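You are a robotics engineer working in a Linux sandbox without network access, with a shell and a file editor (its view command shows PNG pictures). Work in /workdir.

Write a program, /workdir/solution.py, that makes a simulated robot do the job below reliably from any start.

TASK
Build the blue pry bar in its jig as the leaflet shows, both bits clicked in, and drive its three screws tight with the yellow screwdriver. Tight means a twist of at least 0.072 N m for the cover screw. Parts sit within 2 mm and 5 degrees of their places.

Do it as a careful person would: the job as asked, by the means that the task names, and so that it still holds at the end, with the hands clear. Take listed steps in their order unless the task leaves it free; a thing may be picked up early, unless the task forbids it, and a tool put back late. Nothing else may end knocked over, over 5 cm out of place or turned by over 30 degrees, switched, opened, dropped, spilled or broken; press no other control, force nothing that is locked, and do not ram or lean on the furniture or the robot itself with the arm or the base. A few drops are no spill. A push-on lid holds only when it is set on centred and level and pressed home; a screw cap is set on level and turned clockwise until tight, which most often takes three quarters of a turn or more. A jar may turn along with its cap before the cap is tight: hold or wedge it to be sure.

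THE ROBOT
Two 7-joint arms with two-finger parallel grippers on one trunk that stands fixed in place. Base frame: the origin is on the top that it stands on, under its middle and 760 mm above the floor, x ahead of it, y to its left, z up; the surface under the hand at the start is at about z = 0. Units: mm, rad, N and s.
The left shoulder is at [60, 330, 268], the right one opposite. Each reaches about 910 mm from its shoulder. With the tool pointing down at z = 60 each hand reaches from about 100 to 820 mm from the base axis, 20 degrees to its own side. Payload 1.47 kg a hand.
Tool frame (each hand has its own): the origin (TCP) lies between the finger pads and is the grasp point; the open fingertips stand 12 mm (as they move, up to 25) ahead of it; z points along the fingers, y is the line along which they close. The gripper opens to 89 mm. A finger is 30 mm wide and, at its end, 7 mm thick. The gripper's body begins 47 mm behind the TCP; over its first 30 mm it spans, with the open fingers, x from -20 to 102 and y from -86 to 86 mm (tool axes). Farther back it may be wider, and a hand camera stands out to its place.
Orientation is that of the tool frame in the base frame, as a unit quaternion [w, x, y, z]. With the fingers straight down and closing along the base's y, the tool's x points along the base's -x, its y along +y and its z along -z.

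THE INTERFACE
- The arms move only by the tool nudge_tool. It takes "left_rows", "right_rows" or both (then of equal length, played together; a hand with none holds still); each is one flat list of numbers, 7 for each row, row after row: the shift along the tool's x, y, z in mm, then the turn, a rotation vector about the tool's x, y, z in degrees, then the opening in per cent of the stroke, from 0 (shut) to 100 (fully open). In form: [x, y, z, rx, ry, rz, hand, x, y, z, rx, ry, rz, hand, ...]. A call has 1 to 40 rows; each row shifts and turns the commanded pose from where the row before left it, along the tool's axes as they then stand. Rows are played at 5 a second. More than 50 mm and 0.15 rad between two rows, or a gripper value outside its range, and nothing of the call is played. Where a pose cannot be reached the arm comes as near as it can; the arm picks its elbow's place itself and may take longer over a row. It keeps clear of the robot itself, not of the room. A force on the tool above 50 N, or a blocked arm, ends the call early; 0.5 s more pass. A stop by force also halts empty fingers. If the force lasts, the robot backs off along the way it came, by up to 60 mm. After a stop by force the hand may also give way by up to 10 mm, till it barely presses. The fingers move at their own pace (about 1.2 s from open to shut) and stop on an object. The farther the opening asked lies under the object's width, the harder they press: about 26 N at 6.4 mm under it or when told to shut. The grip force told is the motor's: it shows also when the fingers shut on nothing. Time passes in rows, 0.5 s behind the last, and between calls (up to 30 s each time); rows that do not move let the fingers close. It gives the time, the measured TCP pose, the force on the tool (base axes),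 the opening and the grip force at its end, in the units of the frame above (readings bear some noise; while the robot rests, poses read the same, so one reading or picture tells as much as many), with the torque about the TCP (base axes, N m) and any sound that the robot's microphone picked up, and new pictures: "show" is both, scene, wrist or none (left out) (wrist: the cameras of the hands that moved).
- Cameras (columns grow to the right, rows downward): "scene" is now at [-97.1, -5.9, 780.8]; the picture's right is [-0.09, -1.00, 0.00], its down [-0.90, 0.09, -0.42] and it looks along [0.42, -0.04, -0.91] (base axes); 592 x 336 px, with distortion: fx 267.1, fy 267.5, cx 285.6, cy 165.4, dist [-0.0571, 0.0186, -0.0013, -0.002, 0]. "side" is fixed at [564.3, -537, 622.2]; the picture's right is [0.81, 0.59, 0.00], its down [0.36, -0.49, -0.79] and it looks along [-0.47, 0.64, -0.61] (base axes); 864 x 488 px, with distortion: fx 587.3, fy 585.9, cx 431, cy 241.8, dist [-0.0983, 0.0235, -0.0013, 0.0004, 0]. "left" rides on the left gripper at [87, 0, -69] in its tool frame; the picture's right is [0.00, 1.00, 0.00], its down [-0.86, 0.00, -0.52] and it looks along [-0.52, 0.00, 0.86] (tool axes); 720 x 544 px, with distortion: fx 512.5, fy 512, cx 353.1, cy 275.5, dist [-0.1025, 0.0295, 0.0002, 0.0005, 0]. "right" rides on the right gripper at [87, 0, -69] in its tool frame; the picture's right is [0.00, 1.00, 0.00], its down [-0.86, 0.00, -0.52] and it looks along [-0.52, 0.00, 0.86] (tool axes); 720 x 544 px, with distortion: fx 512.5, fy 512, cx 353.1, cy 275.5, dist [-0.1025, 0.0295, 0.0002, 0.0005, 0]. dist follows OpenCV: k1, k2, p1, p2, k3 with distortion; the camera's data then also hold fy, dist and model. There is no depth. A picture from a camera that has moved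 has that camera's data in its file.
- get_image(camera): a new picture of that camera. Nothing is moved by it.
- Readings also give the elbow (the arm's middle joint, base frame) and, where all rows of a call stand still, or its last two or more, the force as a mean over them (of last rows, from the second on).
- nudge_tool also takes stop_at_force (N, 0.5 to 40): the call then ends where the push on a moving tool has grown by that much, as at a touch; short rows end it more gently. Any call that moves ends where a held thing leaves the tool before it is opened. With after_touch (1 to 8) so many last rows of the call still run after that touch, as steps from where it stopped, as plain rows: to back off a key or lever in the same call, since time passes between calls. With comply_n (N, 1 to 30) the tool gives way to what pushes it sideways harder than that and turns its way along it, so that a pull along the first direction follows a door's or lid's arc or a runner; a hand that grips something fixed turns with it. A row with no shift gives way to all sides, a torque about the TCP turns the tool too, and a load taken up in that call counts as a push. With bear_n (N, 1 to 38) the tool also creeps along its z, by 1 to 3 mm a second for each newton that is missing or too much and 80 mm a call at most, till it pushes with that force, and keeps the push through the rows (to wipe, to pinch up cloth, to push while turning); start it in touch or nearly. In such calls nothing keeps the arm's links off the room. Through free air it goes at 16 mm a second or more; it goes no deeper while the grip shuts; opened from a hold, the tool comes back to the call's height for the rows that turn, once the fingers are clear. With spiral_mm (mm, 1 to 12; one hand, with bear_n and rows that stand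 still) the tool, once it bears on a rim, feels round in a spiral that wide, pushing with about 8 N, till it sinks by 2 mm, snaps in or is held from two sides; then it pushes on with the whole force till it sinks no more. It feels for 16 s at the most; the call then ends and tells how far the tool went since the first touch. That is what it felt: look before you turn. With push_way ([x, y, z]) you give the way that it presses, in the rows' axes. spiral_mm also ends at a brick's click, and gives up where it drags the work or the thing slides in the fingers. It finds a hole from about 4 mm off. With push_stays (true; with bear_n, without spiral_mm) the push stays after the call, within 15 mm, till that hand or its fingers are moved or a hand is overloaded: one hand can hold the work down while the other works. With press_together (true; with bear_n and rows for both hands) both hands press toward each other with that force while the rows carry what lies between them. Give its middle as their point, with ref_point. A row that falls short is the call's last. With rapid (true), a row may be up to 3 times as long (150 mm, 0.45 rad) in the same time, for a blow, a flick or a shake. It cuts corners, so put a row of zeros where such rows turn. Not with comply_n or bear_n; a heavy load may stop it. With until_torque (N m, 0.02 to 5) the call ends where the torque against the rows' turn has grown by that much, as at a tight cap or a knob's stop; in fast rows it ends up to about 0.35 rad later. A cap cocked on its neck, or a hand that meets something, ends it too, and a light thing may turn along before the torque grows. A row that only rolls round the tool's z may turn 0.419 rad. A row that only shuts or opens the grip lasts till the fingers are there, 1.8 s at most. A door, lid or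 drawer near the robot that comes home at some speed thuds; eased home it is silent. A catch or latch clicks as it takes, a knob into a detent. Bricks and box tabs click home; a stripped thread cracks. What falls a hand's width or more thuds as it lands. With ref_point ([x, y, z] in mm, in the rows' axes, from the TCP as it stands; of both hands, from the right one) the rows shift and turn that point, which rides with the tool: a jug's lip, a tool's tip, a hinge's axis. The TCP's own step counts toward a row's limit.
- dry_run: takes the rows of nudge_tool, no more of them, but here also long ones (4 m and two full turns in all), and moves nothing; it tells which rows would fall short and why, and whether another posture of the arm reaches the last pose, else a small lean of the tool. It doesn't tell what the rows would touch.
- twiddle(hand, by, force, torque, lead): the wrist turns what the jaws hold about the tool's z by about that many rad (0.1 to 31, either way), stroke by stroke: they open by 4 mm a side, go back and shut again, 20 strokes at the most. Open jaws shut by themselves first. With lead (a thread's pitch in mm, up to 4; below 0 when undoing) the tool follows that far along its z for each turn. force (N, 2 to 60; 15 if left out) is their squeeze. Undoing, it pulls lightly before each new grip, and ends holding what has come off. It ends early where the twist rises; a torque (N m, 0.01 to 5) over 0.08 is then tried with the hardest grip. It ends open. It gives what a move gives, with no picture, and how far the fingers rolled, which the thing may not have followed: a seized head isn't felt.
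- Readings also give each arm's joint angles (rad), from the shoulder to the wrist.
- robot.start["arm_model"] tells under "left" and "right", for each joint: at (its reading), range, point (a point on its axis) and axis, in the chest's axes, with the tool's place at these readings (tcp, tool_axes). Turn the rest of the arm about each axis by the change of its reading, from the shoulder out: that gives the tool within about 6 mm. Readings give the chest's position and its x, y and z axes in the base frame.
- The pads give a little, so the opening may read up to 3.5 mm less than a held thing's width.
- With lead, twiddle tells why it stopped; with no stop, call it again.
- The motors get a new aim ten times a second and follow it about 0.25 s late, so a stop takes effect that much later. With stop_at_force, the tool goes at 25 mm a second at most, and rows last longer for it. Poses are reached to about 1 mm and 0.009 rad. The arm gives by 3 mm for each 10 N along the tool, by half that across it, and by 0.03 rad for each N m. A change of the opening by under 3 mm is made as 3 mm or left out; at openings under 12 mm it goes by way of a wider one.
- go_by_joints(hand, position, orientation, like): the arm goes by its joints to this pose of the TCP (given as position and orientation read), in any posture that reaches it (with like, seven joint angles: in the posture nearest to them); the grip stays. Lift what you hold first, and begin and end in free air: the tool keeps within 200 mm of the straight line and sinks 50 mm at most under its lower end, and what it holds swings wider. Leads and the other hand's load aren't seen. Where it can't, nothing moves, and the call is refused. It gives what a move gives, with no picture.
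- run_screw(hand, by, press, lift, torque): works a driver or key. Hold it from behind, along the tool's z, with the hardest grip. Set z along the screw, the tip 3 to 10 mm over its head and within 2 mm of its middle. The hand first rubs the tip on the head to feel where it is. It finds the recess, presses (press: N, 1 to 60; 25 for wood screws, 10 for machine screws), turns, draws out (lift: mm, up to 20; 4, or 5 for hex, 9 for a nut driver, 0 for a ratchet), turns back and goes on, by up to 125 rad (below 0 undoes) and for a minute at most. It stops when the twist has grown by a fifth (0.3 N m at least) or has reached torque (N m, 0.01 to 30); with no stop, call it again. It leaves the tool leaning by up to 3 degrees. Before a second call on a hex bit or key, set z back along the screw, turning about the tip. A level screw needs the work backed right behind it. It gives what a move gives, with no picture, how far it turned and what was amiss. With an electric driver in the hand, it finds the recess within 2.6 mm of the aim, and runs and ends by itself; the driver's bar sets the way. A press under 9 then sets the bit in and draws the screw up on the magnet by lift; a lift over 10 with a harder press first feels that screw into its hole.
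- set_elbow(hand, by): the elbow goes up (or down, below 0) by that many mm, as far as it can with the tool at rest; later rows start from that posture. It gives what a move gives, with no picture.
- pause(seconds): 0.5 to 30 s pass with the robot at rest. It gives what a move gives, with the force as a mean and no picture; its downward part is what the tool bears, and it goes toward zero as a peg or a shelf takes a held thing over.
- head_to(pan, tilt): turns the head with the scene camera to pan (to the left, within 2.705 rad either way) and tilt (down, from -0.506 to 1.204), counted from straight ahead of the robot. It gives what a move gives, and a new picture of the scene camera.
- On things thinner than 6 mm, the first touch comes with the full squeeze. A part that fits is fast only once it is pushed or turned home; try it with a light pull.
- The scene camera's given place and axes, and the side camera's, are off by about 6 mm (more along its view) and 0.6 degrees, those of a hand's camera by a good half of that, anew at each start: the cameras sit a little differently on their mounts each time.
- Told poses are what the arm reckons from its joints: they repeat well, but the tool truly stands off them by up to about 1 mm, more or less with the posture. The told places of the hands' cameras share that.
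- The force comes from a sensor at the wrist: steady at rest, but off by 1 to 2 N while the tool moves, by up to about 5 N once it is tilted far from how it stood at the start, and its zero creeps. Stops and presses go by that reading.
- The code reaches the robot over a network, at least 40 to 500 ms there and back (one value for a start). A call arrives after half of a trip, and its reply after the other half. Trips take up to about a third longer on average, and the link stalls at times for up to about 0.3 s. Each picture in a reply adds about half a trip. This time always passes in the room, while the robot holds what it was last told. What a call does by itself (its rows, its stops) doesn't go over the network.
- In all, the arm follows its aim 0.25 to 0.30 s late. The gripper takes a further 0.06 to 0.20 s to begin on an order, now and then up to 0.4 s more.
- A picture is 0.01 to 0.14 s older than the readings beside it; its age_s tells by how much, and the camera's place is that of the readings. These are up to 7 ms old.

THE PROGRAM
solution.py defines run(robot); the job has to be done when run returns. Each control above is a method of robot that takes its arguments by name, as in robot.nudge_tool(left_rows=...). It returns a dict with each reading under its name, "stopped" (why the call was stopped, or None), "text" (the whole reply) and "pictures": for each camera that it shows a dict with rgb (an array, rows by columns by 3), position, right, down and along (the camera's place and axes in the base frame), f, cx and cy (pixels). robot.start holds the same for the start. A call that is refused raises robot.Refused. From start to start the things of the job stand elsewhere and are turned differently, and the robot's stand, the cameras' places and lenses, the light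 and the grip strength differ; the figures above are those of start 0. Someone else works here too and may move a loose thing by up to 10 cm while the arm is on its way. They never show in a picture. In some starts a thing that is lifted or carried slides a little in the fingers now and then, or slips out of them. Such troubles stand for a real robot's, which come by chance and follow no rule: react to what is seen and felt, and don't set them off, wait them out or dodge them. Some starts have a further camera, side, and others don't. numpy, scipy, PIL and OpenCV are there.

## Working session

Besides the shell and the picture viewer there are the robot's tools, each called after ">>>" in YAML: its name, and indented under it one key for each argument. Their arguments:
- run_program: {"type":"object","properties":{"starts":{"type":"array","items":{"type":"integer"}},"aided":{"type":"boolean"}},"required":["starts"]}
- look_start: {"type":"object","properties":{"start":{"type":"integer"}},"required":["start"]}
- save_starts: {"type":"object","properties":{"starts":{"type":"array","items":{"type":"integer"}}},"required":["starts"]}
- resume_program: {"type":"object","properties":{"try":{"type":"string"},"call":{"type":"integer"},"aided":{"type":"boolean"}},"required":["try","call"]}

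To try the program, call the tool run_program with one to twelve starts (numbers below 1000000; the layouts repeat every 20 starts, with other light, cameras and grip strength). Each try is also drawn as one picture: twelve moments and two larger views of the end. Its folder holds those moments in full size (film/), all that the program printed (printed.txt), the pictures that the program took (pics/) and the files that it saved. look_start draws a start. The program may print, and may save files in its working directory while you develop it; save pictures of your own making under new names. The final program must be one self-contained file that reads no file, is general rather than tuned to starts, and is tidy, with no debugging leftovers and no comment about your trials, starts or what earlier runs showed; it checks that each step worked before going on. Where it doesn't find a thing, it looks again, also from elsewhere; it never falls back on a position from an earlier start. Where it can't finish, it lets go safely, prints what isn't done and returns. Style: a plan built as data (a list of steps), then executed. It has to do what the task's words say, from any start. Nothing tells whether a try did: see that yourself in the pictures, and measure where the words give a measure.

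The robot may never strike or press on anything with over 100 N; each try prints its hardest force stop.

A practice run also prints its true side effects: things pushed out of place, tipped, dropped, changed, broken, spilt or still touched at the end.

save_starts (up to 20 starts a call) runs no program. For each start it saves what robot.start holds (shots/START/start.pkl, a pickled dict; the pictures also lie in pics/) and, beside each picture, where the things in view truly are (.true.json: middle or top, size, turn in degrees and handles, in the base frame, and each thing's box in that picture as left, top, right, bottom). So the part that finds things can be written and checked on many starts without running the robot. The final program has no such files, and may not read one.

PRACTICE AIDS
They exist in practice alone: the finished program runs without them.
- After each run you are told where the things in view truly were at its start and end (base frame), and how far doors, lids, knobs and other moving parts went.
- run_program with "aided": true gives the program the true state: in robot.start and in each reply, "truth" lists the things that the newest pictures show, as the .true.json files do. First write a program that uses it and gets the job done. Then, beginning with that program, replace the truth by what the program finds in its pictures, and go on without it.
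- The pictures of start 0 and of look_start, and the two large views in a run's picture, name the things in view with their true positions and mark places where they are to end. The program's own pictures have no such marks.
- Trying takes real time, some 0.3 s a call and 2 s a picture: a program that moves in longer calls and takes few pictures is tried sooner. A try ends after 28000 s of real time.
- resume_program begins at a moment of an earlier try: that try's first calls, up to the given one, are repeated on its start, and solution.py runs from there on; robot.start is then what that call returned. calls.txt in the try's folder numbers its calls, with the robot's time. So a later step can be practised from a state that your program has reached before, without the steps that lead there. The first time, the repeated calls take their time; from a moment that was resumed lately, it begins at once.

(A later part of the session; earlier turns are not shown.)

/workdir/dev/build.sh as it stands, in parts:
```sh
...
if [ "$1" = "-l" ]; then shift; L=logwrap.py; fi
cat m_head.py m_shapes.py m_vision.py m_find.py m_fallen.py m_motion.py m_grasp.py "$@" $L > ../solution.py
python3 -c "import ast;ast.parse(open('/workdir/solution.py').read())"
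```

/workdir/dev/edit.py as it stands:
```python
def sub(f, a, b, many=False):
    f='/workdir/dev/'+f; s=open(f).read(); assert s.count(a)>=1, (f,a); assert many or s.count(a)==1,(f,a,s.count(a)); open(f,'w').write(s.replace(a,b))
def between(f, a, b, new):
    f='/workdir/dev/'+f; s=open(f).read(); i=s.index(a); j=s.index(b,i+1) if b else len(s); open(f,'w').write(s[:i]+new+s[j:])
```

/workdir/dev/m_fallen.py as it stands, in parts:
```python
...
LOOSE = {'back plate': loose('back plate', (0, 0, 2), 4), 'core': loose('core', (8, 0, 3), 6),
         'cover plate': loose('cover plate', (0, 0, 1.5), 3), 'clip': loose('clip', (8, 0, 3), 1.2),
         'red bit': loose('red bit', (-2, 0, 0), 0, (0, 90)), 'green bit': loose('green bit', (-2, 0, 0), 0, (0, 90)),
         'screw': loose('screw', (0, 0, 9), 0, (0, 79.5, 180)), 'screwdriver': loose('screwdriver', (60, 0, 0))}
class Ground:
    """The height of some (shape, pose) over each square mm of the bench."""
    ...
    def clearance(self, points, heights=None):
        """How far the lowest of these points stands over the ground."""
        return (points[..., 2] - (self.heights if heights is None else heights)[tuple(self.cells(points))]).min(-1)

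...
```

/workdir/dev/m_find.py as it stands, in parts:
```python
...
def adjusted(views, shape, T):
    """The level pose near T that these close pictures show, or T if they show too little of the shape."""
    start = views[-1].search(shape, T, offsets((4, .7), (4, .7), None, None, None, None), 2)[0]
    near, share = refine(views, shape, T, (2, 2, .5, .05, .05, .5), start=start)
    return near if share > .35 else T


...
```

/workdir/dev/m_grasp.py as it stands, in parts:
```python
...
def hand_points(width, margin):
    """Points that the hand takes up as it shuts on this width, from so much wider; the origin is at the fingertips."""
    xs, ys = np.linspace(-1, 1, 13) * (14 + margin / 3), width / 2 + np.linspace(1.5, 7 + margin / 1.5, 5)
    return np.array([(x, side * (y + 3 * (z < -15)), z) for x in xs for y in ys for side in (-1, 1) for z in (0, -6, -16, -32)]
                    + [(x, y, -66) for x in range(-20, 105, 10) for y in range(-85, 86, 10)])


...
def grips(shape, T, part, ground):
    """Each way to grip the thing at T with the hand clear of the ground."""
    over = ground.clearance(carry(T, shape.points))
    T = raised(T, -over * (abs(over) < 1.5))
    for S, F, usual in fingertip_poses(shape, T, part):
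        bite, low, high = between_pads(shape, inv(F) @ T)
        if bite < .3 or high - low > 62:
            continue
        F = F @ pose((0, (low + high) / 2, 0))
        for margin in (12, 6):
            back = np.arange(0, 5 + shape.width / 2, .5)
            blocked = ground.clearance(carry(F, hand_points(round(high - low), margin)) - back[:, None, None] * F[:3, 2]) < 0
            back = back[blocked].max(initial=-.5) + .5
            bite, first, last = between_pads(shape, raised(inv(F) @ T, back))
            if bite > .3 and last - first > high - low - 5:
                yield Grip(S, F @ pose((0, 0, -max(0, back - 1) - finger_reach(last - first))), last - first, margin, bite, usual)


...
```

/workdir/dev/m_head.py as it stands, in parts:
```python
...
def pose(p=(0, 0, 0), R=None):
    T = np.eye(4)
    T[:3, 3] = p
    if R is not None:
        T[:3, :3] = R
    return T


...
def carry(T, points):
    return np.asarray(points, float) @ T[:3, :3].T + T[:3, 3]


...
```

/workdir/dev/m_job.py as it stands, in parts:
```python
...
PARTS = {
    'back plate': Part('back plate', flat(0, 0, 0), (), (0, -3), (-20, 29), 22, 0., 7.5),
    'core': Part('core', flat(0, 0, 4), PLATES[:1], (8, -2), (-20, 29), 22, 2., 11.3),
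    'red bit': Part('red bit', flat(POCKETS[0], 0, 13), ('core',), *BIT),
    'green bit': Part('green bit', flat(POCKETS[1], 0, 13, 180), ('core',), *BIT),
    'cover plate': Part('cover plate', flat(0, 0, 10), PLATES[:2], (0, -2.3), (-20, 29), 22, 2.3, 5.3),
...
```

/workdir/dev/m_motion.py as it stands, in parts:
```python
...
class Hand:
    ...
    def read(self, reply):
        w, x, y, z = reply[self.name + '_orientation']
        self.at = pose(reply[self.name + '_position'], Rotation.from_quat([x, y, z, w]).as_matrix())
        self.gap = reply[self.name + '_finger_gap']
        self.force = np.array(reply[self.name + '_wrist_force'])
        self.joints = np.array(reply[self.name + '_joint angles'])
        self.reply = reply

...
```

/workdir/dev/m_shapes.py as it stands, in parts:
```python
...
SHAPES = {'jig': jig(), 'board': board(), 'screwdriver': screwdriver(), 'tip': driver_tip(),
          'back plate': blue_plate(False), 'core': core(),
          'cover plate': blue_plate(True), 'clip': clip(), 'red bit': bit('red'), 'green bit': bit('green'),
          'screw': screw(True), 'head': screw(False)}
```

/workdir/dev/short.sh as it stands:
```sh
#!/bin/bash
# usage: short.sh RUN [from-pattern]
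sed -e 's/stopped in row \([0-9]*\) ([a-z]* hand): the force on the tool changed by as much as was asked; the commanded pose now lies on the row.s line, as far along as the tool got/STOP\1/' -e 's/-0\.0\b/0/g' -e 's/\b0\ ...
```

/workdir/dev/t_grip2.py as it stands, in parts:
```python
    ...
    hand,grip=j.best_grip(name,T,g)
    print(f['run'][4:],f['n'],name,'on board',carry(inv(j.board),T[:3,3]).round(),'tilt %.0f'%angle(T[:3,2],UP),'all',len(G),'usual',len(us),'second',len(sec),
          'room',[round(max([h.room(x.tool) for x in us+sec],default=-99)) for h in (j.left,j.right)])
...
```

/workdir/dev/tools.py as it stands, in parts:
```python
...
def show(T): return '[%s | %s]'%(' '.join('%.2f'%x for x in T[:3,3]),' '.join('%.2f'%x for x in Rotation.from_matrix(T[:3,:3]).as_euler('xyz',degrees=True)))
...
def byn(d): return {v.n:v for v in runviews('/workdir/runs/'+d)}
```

View /tmp/a.png

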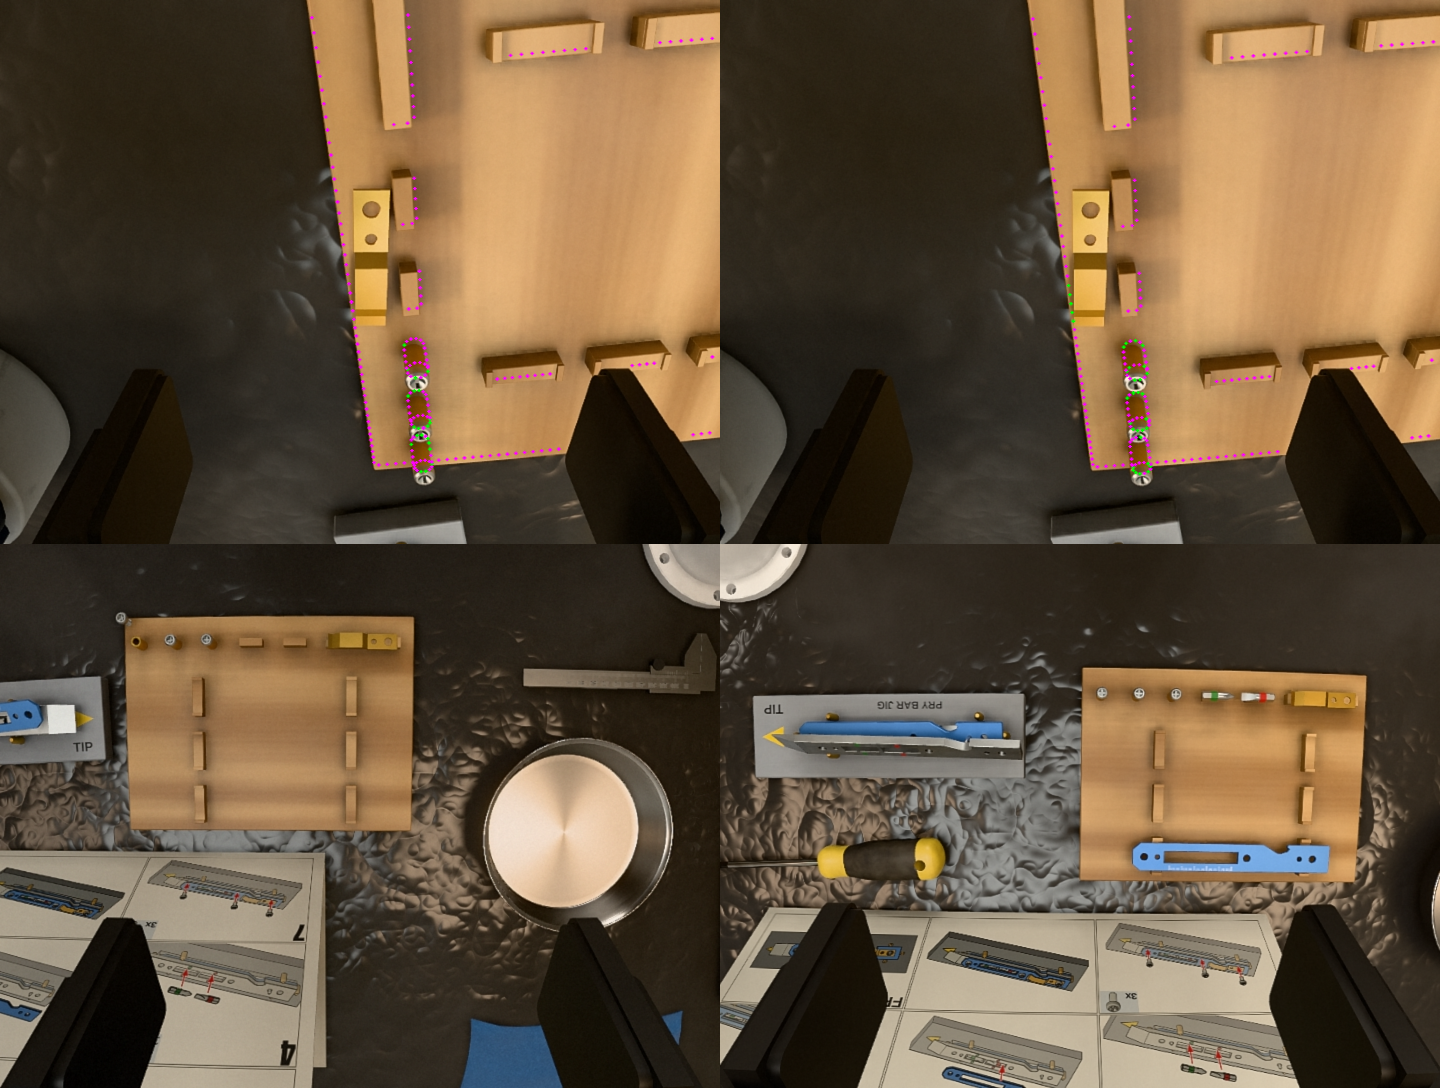

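```bash
cd /workdir; cat > /tmp/v.py <<'E'
exec(open('/workdir/dev/tools.py').read())
V=byn('032_start125'); st=V[166].reply['state']['job'] if 166 in V else None
for n in sorted(V):
    if 144<n<180: print(n,show(V[n].reply['state']['job']['board']))
b=V[161].reply['state']['job']['board']
g=Ground([(SHAPES['board'],b)])
G=pose((198.4,59,35.4),Rotation.from_euler('xyz',(180,15,-96.3),degrees=True).as_matrix())
F=G@pose((0,0,25))
P=carry(F,hand_points(12,12)); print(g.clearance(P))
vs=[V[n] for n in (159,160,161)]
print(show(adjusted(vs,SHAPES['board'],b)))
im=np.uint8(g.heights[150:400,600:920]*10); cv2.imwrite('/tmp/a.png',cv2.resize(im,None,fx=3,fy=3,interpolation=0))
E
OMP_NUM_THREADS=1 timeout 100 python3 /tmp/v.py;  awk '/^#315 /,/^#316 /' runs/032_start124/replies.txt | grep -i "reach" | cut -c1-400;  awk '/^#318 /,/^#319 /' runs/032_start124/replies.txt | grep -i "reach\|angles" | cut -c1-400
```

```text
145 [275.38 66.62 -1.29 | -0.17 0.41 -90.02]
146 [275.38 66.62 -1.29 | -0.17 0.41 -90.02]
147 [275.38 66.62 -1.29 | -0.17 0.41 -90.02]
154 [274.65 64.39 -1.01 | -0.16 0.40 -89.91]
155 [274.65 64.39 -1.01 | -0.16 0.40 -89.91]
156 [274.65 64.39 -1.01 | -0.16 0.40 -89.91]
157 [274.65 64.39 -1.01 | -0.16 0.40 -89.91]
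158 [274.65 64.39 -1.01 | -0.16 0.40 -89.91]
159 [276.03 66.42 -0.65 | 0.11 0.33 -89.99]
160 [276.03 66.42 -0.65 | 0.11 0.33 -89.99]
161 [276.03 66.42 -0.65 | 0.11 0.33 -89.99]
168 [274.46 65.88 -0.79 | 0.09 0.32 -89.99]
169 [274.46 65.88 -0.79 | 0.09 0.32 -89.99]
170 [274.46 65.88 -0.79 | 0.09 0.32 -89.99]
171 [274.46 65.88 -0.79 | 0.09 0.32 -89.99]
172 [274.46 65.88 -0.79 | 0.09 0.32 -89.99]
173 [275.93 66.16 -0.86 | -0.01 0.31 -89.98]
174 [275.93 66.16 -0.86 | -0.01 0.31 -89.98]
175 [275.93 66.16 -0.86 | -0.01 0.31 -89.98]
-8.52406166395733
[274.46 65.88 -0.79 | 0.09 0.32 -89.99]
left hand out of reach, approached as far as the arm can: row 1 (row 1: the arm would meet the other arm; short by 21.0 mm and 0.0 rad)
left_joint angles: [1.534, 0.929, -0.496, 0.909, 0.4, 1.377, 2.677]
left hand out of reach, approached as far as the arm can: row 2 (row 2: the arm would meet the other arm; short by 34.0 mm and 0.0 rad)
right_joint angles: [-2.098, -0.075, -0.127, 1.66, -0.01, 1.559, 0.007]
```

```bash
cd /workdir; cat > /tmp/v.py <<'E'
exec(open('/workdir/dev/tools.py').read())
V=byn('032_start125')
b=V[168].reply['state']['job']['board']
g=Ground([(SHAPES['board'],b)])
T=pose((199.9,73.7,7.6),Rotation.from_euler('xyz',(-1.8,.1,-96.3),degrees=True).as_matrix())
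G=list(grips(LOOSE['clip'],T,PARTS['clip'],g)); print(len(G))
for x in G[::12]: print(show(x.tool),x[2:], g.clearance(carry(x.tool@pose((0,0,25)),hand_points(round(x.width),x.margin))))
print(LOOSE['clip'].width,LOOSE['clip'].length)
E
OMP_NUM_THREADS=1 timeout 100 python3 /tmp/v.py | cut -c1-200;  awk '/^#267 /,/^#268 /' runs/032_start124/replies.txt | grep -i "reach\|left_pos\|#" | cut -c1-400; awk '/^#266 /,/^#267 /' runs/032_start124/replies.txt | grep -i "reach\|left_pos\|#" | cut -c1-400
```

```text
164
[199.79 71.90 36.28 | 180.00 15.00 -96.30] (np.float64(11.976359814968777), 12, np.float64(1.2999021451808792), False) -7.604556799551576
[198.38 59.07 35.40 | 180.00 15.00 -96.30] (np.float64(11.976359814968777), 12, np.float64(2.568962258231897), False) -8.412805878864718
[199.31 67.50 33.84 | 180.00 -20.00 -96.30] (np.float64(11.976359814968776), 12, np.float64(1.8069680120181197), False) -5.763687379294355
[197.98 55.39 37.47 | 180.00 -20.00 -96.30] (np.float64(11.961439704406665), 12, np.float64(1.0282123332082662), False) -7.269909046723212
[202.65 97.99 26.01 | -180.00 -40.00 -96.30] (np.float64(11.922176255559005), 12, np.float64(4.469155853744121), False) -19.989016429797175
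[201.04 83.22 28.05 | -180.00 -40.00 -96.30] (np.float64(11.976359814968777), 12, np.float64(4.688707738786993), False) -17.858140982267862
[199.26 66.96 28.32 | -180.00 -40.00 -96.30] (np.float64(11.961439704406667), 12, np.float64(7.90093466378098), False) -15.562679133138749
[198.19 57.30 36.48 | -180.00 -40.00 -96.30] (np.float64(11.961439704406667), 12, np.float64(1.7524818342404682), False) -9.285004399671768
[198.89 63.74 35.60 | 180.00 15.00 83.70] (np.float64(11.976359814968774), 12, np.float64(0.8374533797828136), False) -5.196576192951337
[197.95 55.20 33.30 | 180.00 -20.00 83.70] (np.float64(11.976359814968774), 12, np.float64(4.322247968444072), False) -10.338846943389886
[199.40 68.36 34.05 | 180.00 -20.00 83.70] (np.float64(11.976359814968774), 12, np.float64(3.3589431607093774), False) -10.670907422678162
[196.13 38.74 22.99 | 180.00 -40.00 83.70] (np.float64(11.976359814968774), 12, np.float64(9.549308023835685), False) -16.948163811313357
[197.95 55.20 23.01 | 180.00 -40.00 83.70] (np.float64(11.976359814968774), 12, np.float64(11.337450561507847), False) -22.77355864860705
[199.19 66.40 29.33 | 180.00 -40.00 83.70] (np.float64(11.976359814968774), 12, np.float64(3.640660798165044), False) -8.516961540677432
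11.8 52.9
#267 nudge_tool {'left_rows': '5 rows, last [0.0, 0.0, 0.0, -0.0, 0.0, -0.0, 0.0]', 'stop_at_force': 20}
left_position: [226.4, -252.7, 25.9]
#268 nudge_tool {'left_rows': '2 rows, last [0.0, 0.0, 0.0, 0.0, 0.0, 0.0, 0.0]'}
#266 nudge_tool {'left_rows': '3 rows, last [0.0, 0.0, 0.0, 0.0, 0.0, 0.0, 0.0]'}
left_position: [226.3, -252.7, 25.8]
#267 nudge_tool {'left_rows': '5 rows, last [0.0, 0.0, 0.0, -0.0, 0.0, -0.0, 0.0]', 'stop_at_force': 20}
```

```bash
cd /workdir; python3 - <<'E'
exec(open('dev/edit.py').read())
sub('m_grasp.py','back = np.arange(0, 5 + shape.width / 2, .5)','back = np.r_[0:5:.5, 5:12, 12:30:3]')
sub('m_grasp.py','''            back = back[blocked].max(initial=-.5) + .5
''','''            if blocked[-1]:
                continue
            back = back[back > back[blocked].max(initial=-1)][0]
''')
E
OMP_NUM_THREADS=1 timeout 400 python3 -u dev/t_grip2.py | tr '\n' ' ' | sed 's/start/\nstart/g; s/on board//g; s/  */ /g' | cut -c1-150
```

```text
start1 31 front screw [147. -55. 17.] tilt 80 all 819 usual 0 second 16 room [60, 72] right lean 0 w 4.8 m 6 bite 2.1 second [9.14 0.00 21.87 | -180.0
start1 42 middle screw [148. -55. 18.] tilt 80 all 689 usual 0 second 0 room [-99, -99] right lean 0 w 8.9 m 12 bite 4.4 ASIDE [-17.86 0.00 21.69 | 18
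start1 60 rear screw [112. -58. 8.] tilt 1 all 1216 usual 40 second 0 room [99, 99] right lean 1 w 8.9 m 12 bite 2.8 usual [-8.00 0.00 35.59 | 180.00 
start1 70 green bit [ 22. -60. 10.] tilt 60 all 0 usual 0 second 0 room [-99, -99] 
start1 116 back plate [ 2. 47. 21.] tilt 5 all 495 usual 36 second 0 room [63, 79] right lean 5 w 22.0 m 12 bite 5.5 usual [1.63 -0.00 22.13 | 180.00 
start3 31 front screw [207. -44. 17.] tilt 180 all 466 usual 0 second 237 room [102, 102] right lean 0 w 4.8 m 12 bite 3.2 second [-12.00 -0.02 18.06 
start3 41 middle screw [207. -45. 16.] tilt 180 all 396 usual 0 second 194 room [95, 89] right lean 0 w 4.8 m 12 bite 2.4 second [-13.00 -0.02 18.06 |
start3 51 rear screw [126. -47. 17.] tilt 180 all 3569 usual 0 second 1669 room [111, 124] right lean 0 w 4.8 m 12 bite 5.1 second [-0.07 -0.02 18.06 
start3 61 green bit [103. -48. 13.] tilt 116 all 211 usual 0 second 0 room [-99, -99] right lean 0 w 25.0 m 12 bite 2.4 ASIDE [12.00 0.03 21.31 | 90.0
start3 77 red bit [ 56. -67. 12.] tilt 2 all 0 usual 0 second 0 room [-99, -99] 
start3 87 clip [-29. -64. 17.] tilt 2 all 1346 usual 60 second 0 room [16, 49] right lean 2 w 11.8 m 12 bite 3.5 usual [8.12 -0.00 25.92 | 180.00 0.00
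start3 102 back plate [103. -30. 11.] tilt 8 all 494 usual 34 second 0 room [107, 106] right lean 8 w 22.0 m 12 bite 3.5 usual [1.63 0.00 23.13 | 180.
start3 112 core [67. 4. 16.] tilt 12 all 329 usual 28 second 0 room [76, 76] right lean 12 w 22.0 m 12 bite 3.5 usual [-17.18 0.00 25.13 | 180.00 0.00
start3 122 cover plate [120. 23. 14.] tilt 23 all 305 usual 4 second 0 room [30, 30] right lean 23 w 22.0 m 6 bite 2.3 usual [-18.16 0.00 23.33 | 180.
start6 30 front screw [123. -30. 7.] tilt 81 all 0 usual 0 second 0 room [-99, -99] 
start6 40 middle screw [122. -33. 1.] tilt 36 all 1823 usual 0 second 0 room [-99, -99] right lean 0 w 8.9 m 12 bite 2.5 ASIDE [-5.35 0.00 33.11 | 180
start6 62 rear screw [143. -54. 1.] tilt 0 all 1513 usual 120 second 0 room [122, 78] right lean 0 w 8.9 m 12 bite 2.7 usual [-3.00 0.00 35.59 | 180.0
start6 72 green bit [ 82. -53. 12.] tilt 59 all 108 usual 0 second 0 room [-99, -99] right lean 0 w 7.3 m 12 bite 1.6 ASIDE [19.00 0.00 21.08 | 180.00
start6 82 red bit [ 28. -61. 19.] tilt 77 all 740 usual 20 second 0 room [88, 88] right lean 0 w 7.0 m 12 bite 1.8 usual [6.00 0.00 21.27 | 180.00 0.0
start6 92 clip [ 68. -39. 9.] tilt 2 all 324 usual 36 second 0 room [113, 113] right lean 2 w 11.8 m 12 bite 3.5 usual [20.81 0.00 25.92 | 180.00 0.00
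start6 117 back plate [ 57. -28. 17.] tilt 5 all 404 usual 8 second 0 room [98, 98] left lean 5 w 22.0 m 12 bite 5.5 usual [-22.87 -0.00 22.13 | 180.0
start6 127 core [28. 11. 16.] tilt 6 all 282 usual 28 second 0 room [65, 65] right lean 6 w 22.0 m 12 bite 6.5 usual [-2.31 0.00 23.13 | 180.00 0.00 0
start6 137 cover plate [65. 34. 18.] tilt 11 all 623 usual 20 second 0 room [62, 62] left lean 11 w 22.0 m 12 bite 2.3 usual [18.16 0.00 23.33 | 180.0
start5 31 front screw [160. -44. 16.] tilt 78 all 109 usual 0 second 0 room [-99, -99] right lean 0 w 8.9 m 6 bite 2.6 ASIDE [-5.80 0.00 23.93 | -180.
start5 42 middle screw [ 99. -63. 10.] tilt 76 all 601 usual 0 second 0 room [-99, -99] right lean 0 w 8.9 m 12 bite 4.5 ASIDE [-8.73 0.00 22.48 | -18
start5 52 rear screw [118. -75. 10.] tilt 77 all 198 usual 0 second 37 room [76, 76] right lean 0 w 4.8 m 12 bite 1.7 second [9.22 0.00 22.38 | 180.00
start5 62 green bit [135. -91. 2.] tilt 122 all 31 usual 0 second 0 room [-99, -99] right lean 0 w 5.9 m 6 bite 2.4 ASIDE [-18.00 0.00 21.01 | 180.00 
start5 72 red bit [138. -51. 8.] tilt 159 all 104 usual 0 second 0 room [-99, -99] left lean 15 w 6.9 m 12 bite 1.8 ASIDE [12.96 0.00 19.28 | 180.00 1
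start5 82 clip [ 56. -67. 21.] tilt 29 all 86 usual 52 second 0 room [17, 17] right lean 29 w 11.8 m 12 bite 3.5 usual [-8.12 0.00 25.92 | 180.00 0.00
start5 107 back plate [ 75. -38. 17.] tilt 7 all 136 usual 6 second 0 room [104, 104] right lean 7 w 22.0 m 6 bite 1.0 usual [-16.74 -0.00 25.63 | 180
start5 117 core [ 30. 114. 40.] tilt 111 all 338 usual 0 second 287 room [16, 16] right lean 0 w 13.6 m 12 bite 7.7 second [66.90 2.79 24.43 | 68.52 -
start5 127 cover plate [48. 35. 14.] tilt 31 all 88 usual 0 second 0 room [-99, -99] right lean 0 w 20.4 m 12 bite 0.8 ASIDE [19.09 0.77 18.70 | 149.0
```

```bash
cd /workdir; awk '/^#313 /,/^#323 /' runs/032_start124/replies.txt | egrep "^#|left_pos|reach|stopped" | cut -c1-260; dev/short.sh 032_start130 "== step 5" 170 | head -24; grep -h "out of reach" runs/*/replies.txt | sed 's/[0-9.]\+/N/g' | cut -c1-200 | sort | uniq -c | sort -rn | head
```

```text
#313 nudge_tool {'left_rows': '4 rows, last [0.0, 0.0, 0.0, 0.0, 0.0, 0.0, 19.3]'}
left_position: [223.8, -306.9, 83.0]
#314 nudge_tool {'left_rows': '5 rows, last [0.0, 0.0, 0.0, 0.0, 0.0, 0.0, 100.0]', 'show': 'wrist'}
left_position: [267.9, -332.5, 94.8]
#315 nudge_tool {'left_rows': '2 rows, last [0.0, 0.0, 0.0, 0.0, 0.0, 0.0, 100.0]', 'show': 'wrist'}
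left_position: [244.3, -332.3, 95.2]
left hand out of reach, approached as far as the arm can: row 1 (row 1: the arm would meet the other arm; short by 21.0 mm and 0.0 rad)
#316 nudge_tool {'left_rows': '2 rows, last [0.0, 0.0, 0.0, 0.0, 0.0, 0.0, 100.0]'}
left_position: [244.3, -332.3, 95.0]
#317 nudge_tool {'left_rows': '5 rows, last [0.0, 0.0, 0.0, 0.0, 0.0, 0.0, 100.0]'}
left_position: [244.0, -332.2, 124.5]
#318 nudge_tool {'left_rows': '3 rows, last [0.0, 0.0, 0.0, 0.0, 0.0, 0.0, 100.0]'}
left_position: [244.4, -332.0, 166.1]
left hand out of reach, approached as far as the arm can: row 2 (row 2: the arm would meet the other arm; short by 34.0 mm and 0.0 rad)
#319 nudge_tool {'left_rows': '2 rows, last [0.0, 0.0, 0.0, 0.0, 0.0, 0.0, 100.0]'}
left_position: [244.4, -331.9, 165.6]
#320 nudge_tool {'left_rows': '5 rows, last [0.0, 0.0, 0.0, 0.0, 0.0, 0.0, 100.0]'}
left_position: [244.3, -331.9, 165.7]
left hand out of reach, approached as far as the arm can: row 1 (row 1: the arm would meet the other arm; short by 8.0 mm and 0.0 rad)
#321 nudge_tool {'left_rows': '2 rows, last [0.0, 0.0, 0.0, 0.0, 0.0, 0.0, 100.0]'}
left_position: [244.4, -331.9, 165.6]
#322 nudge_tool {'left_rows': '5 rows, last [0.0, 0.0, 0.0, 0.0, 0.0, 0.0, 100.0]'}
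left_position: [244.3, -331.9, 165.6]
left hand out of reach, approached as far as the arm can: row 1 (row 1: the arm would meet the other arm; short by 8.0 mm and 0.0 rad)
#323 nudge_tool {'left_rows': '2 rows, last [0.0, 0.0, 0.0, 0.0, 0.0, 0.0, 100.0]'}
#62 == step 5 ('back plate',) cpu 51
#62 back plate survey 1.16 [195.5 20.4 18.4|-0.1 0.5 -93.3] 0.92 [285.8 -34.8 17.5|0.1 0.4 90.1] 0.65 [284.7 -32.7 23.1|0 -1.2 -90.1]
#62   hand left 86.75 12.15
#63   first 0.57 [190.6 13.9 2.2|0.1 0 -91.5] 0.40 [289.5 -37.1 8.9|0.1 -0.6 90.0]
#64   second 0.22 [194.1 19.7 11.2|0 0 -91.5]
#64 TROUBLE the back plate is not where it was
#71 jig 1.34 [222.6 -275.4 -0.2|0.6 0.1 92.0] 0.96 [222.6 -275.4 -0.2|0.6 0.1 92.0]
#71 back plate survey 1.12 [197.5 14.9 28.5|-0.1 0.5 -92.8] 0.98 [196.9 18.8 26.2|0 -0.1 87.3] 0.71 [286.9 -35.7 17.5|0 0.1 89.9] 0.48 [196.9 32.7 28.1|-0.1 0.2 -92.9]
#71   hand left -90.15 11.09
#72   first 0.63 [201.0 8.7 28.1|0 0.6 -91.6] 0.41 [288.0 -30.3 14.8|-0.1 0.1 -90.1]
#72   hand left 88.37 11.09
#73   first 0.58 [190.2 12.4 1.4|0 0.5 -91.7] 0.41 [288.2 -29.9 13.1|0 -0.5 -90.4]
#74   second 0.18 [194.1 18.5 11.7|0.1 0.1 -91.6]
#74 TROUBLE the back plate is not where it was
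#81 jig 1.37 [222.2 -275.4 -0.9|0.6 0 92.2] 0.93 [222.2 -275.4 -0.9|0.6 0 92.2]
#83   jig 0.89 [224.0 -275.1 -0.7|0 0 92.0]
#83   placed 0.11 0.19 [0.1 0.3 4.5|0 -0.1 -0.1] [0.1 0.3 4.5|0 -0.1 -0.1]
#83 back plate rummaged 0.59 [194.3 21.3 14.5|-3.4 0 -93.3] 0.52 [287.1 -29.4 14.2|9.3 0.2 -90.0] 0.52 [194.7 19.5 21.8|177.0 3.7 -93.6] 0.50 [286.9 -25.3 15.2|-9.4 -1.8 
#83   grip 409 left 24.37 [283.5 -24.9 35.8|170.4 0.9 89.9] 22.00 12 3.00 True
#86   close 0.46 [195.0 20.2 13.6|-11.2 3.9 -93.5] 0.36 [288.3 -29.5 13.7|1.7 0.4 -90.2] 0.34 [195.8 19.7 17.5|168.2 4.0 -93.5]
#86   grip 402 left 21.72 [199.0 7.7 37.0|168.8 3.9 -93.5] 22.00 12 2.00 True
#89   close 0.59 [196.1 19.0 16.7|-5.5 4.9 -93.7] 0.56 [196.2 19.1 16.3|-3.0 5.3 -93.7] 0.44 [196.4 18.7 20.7|175.4 4.8 -93.7]
#89   grip 416 left 23.67 [197.4 6.4 36.5|174.5 4.9 -93.7] 22.00 12 5.50 True
#92   gripped 0.60 22.00 [0.4, -0.4, -0.2] [198.2 6.4 37.0|174.5 5.0 -93.6]
     27 left hand out of reach, approached as far as the arm can: row N (row N: the arm would meet the other arm; short by N mm and N rad)
      7 right hand out of reach, approached as far as the arm can: row N (row N: the arm would meet the robot's body; short by N mm and N rad)
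      7 left hand out of reach, approached as far as the arm can: row N (row N: the arm is stretched; short by N mm and N rad)
      2 right hand out of reach, approached as far as the arm can: row N (row N: the arm would meet the other arm; short by N mm and N rad)
```

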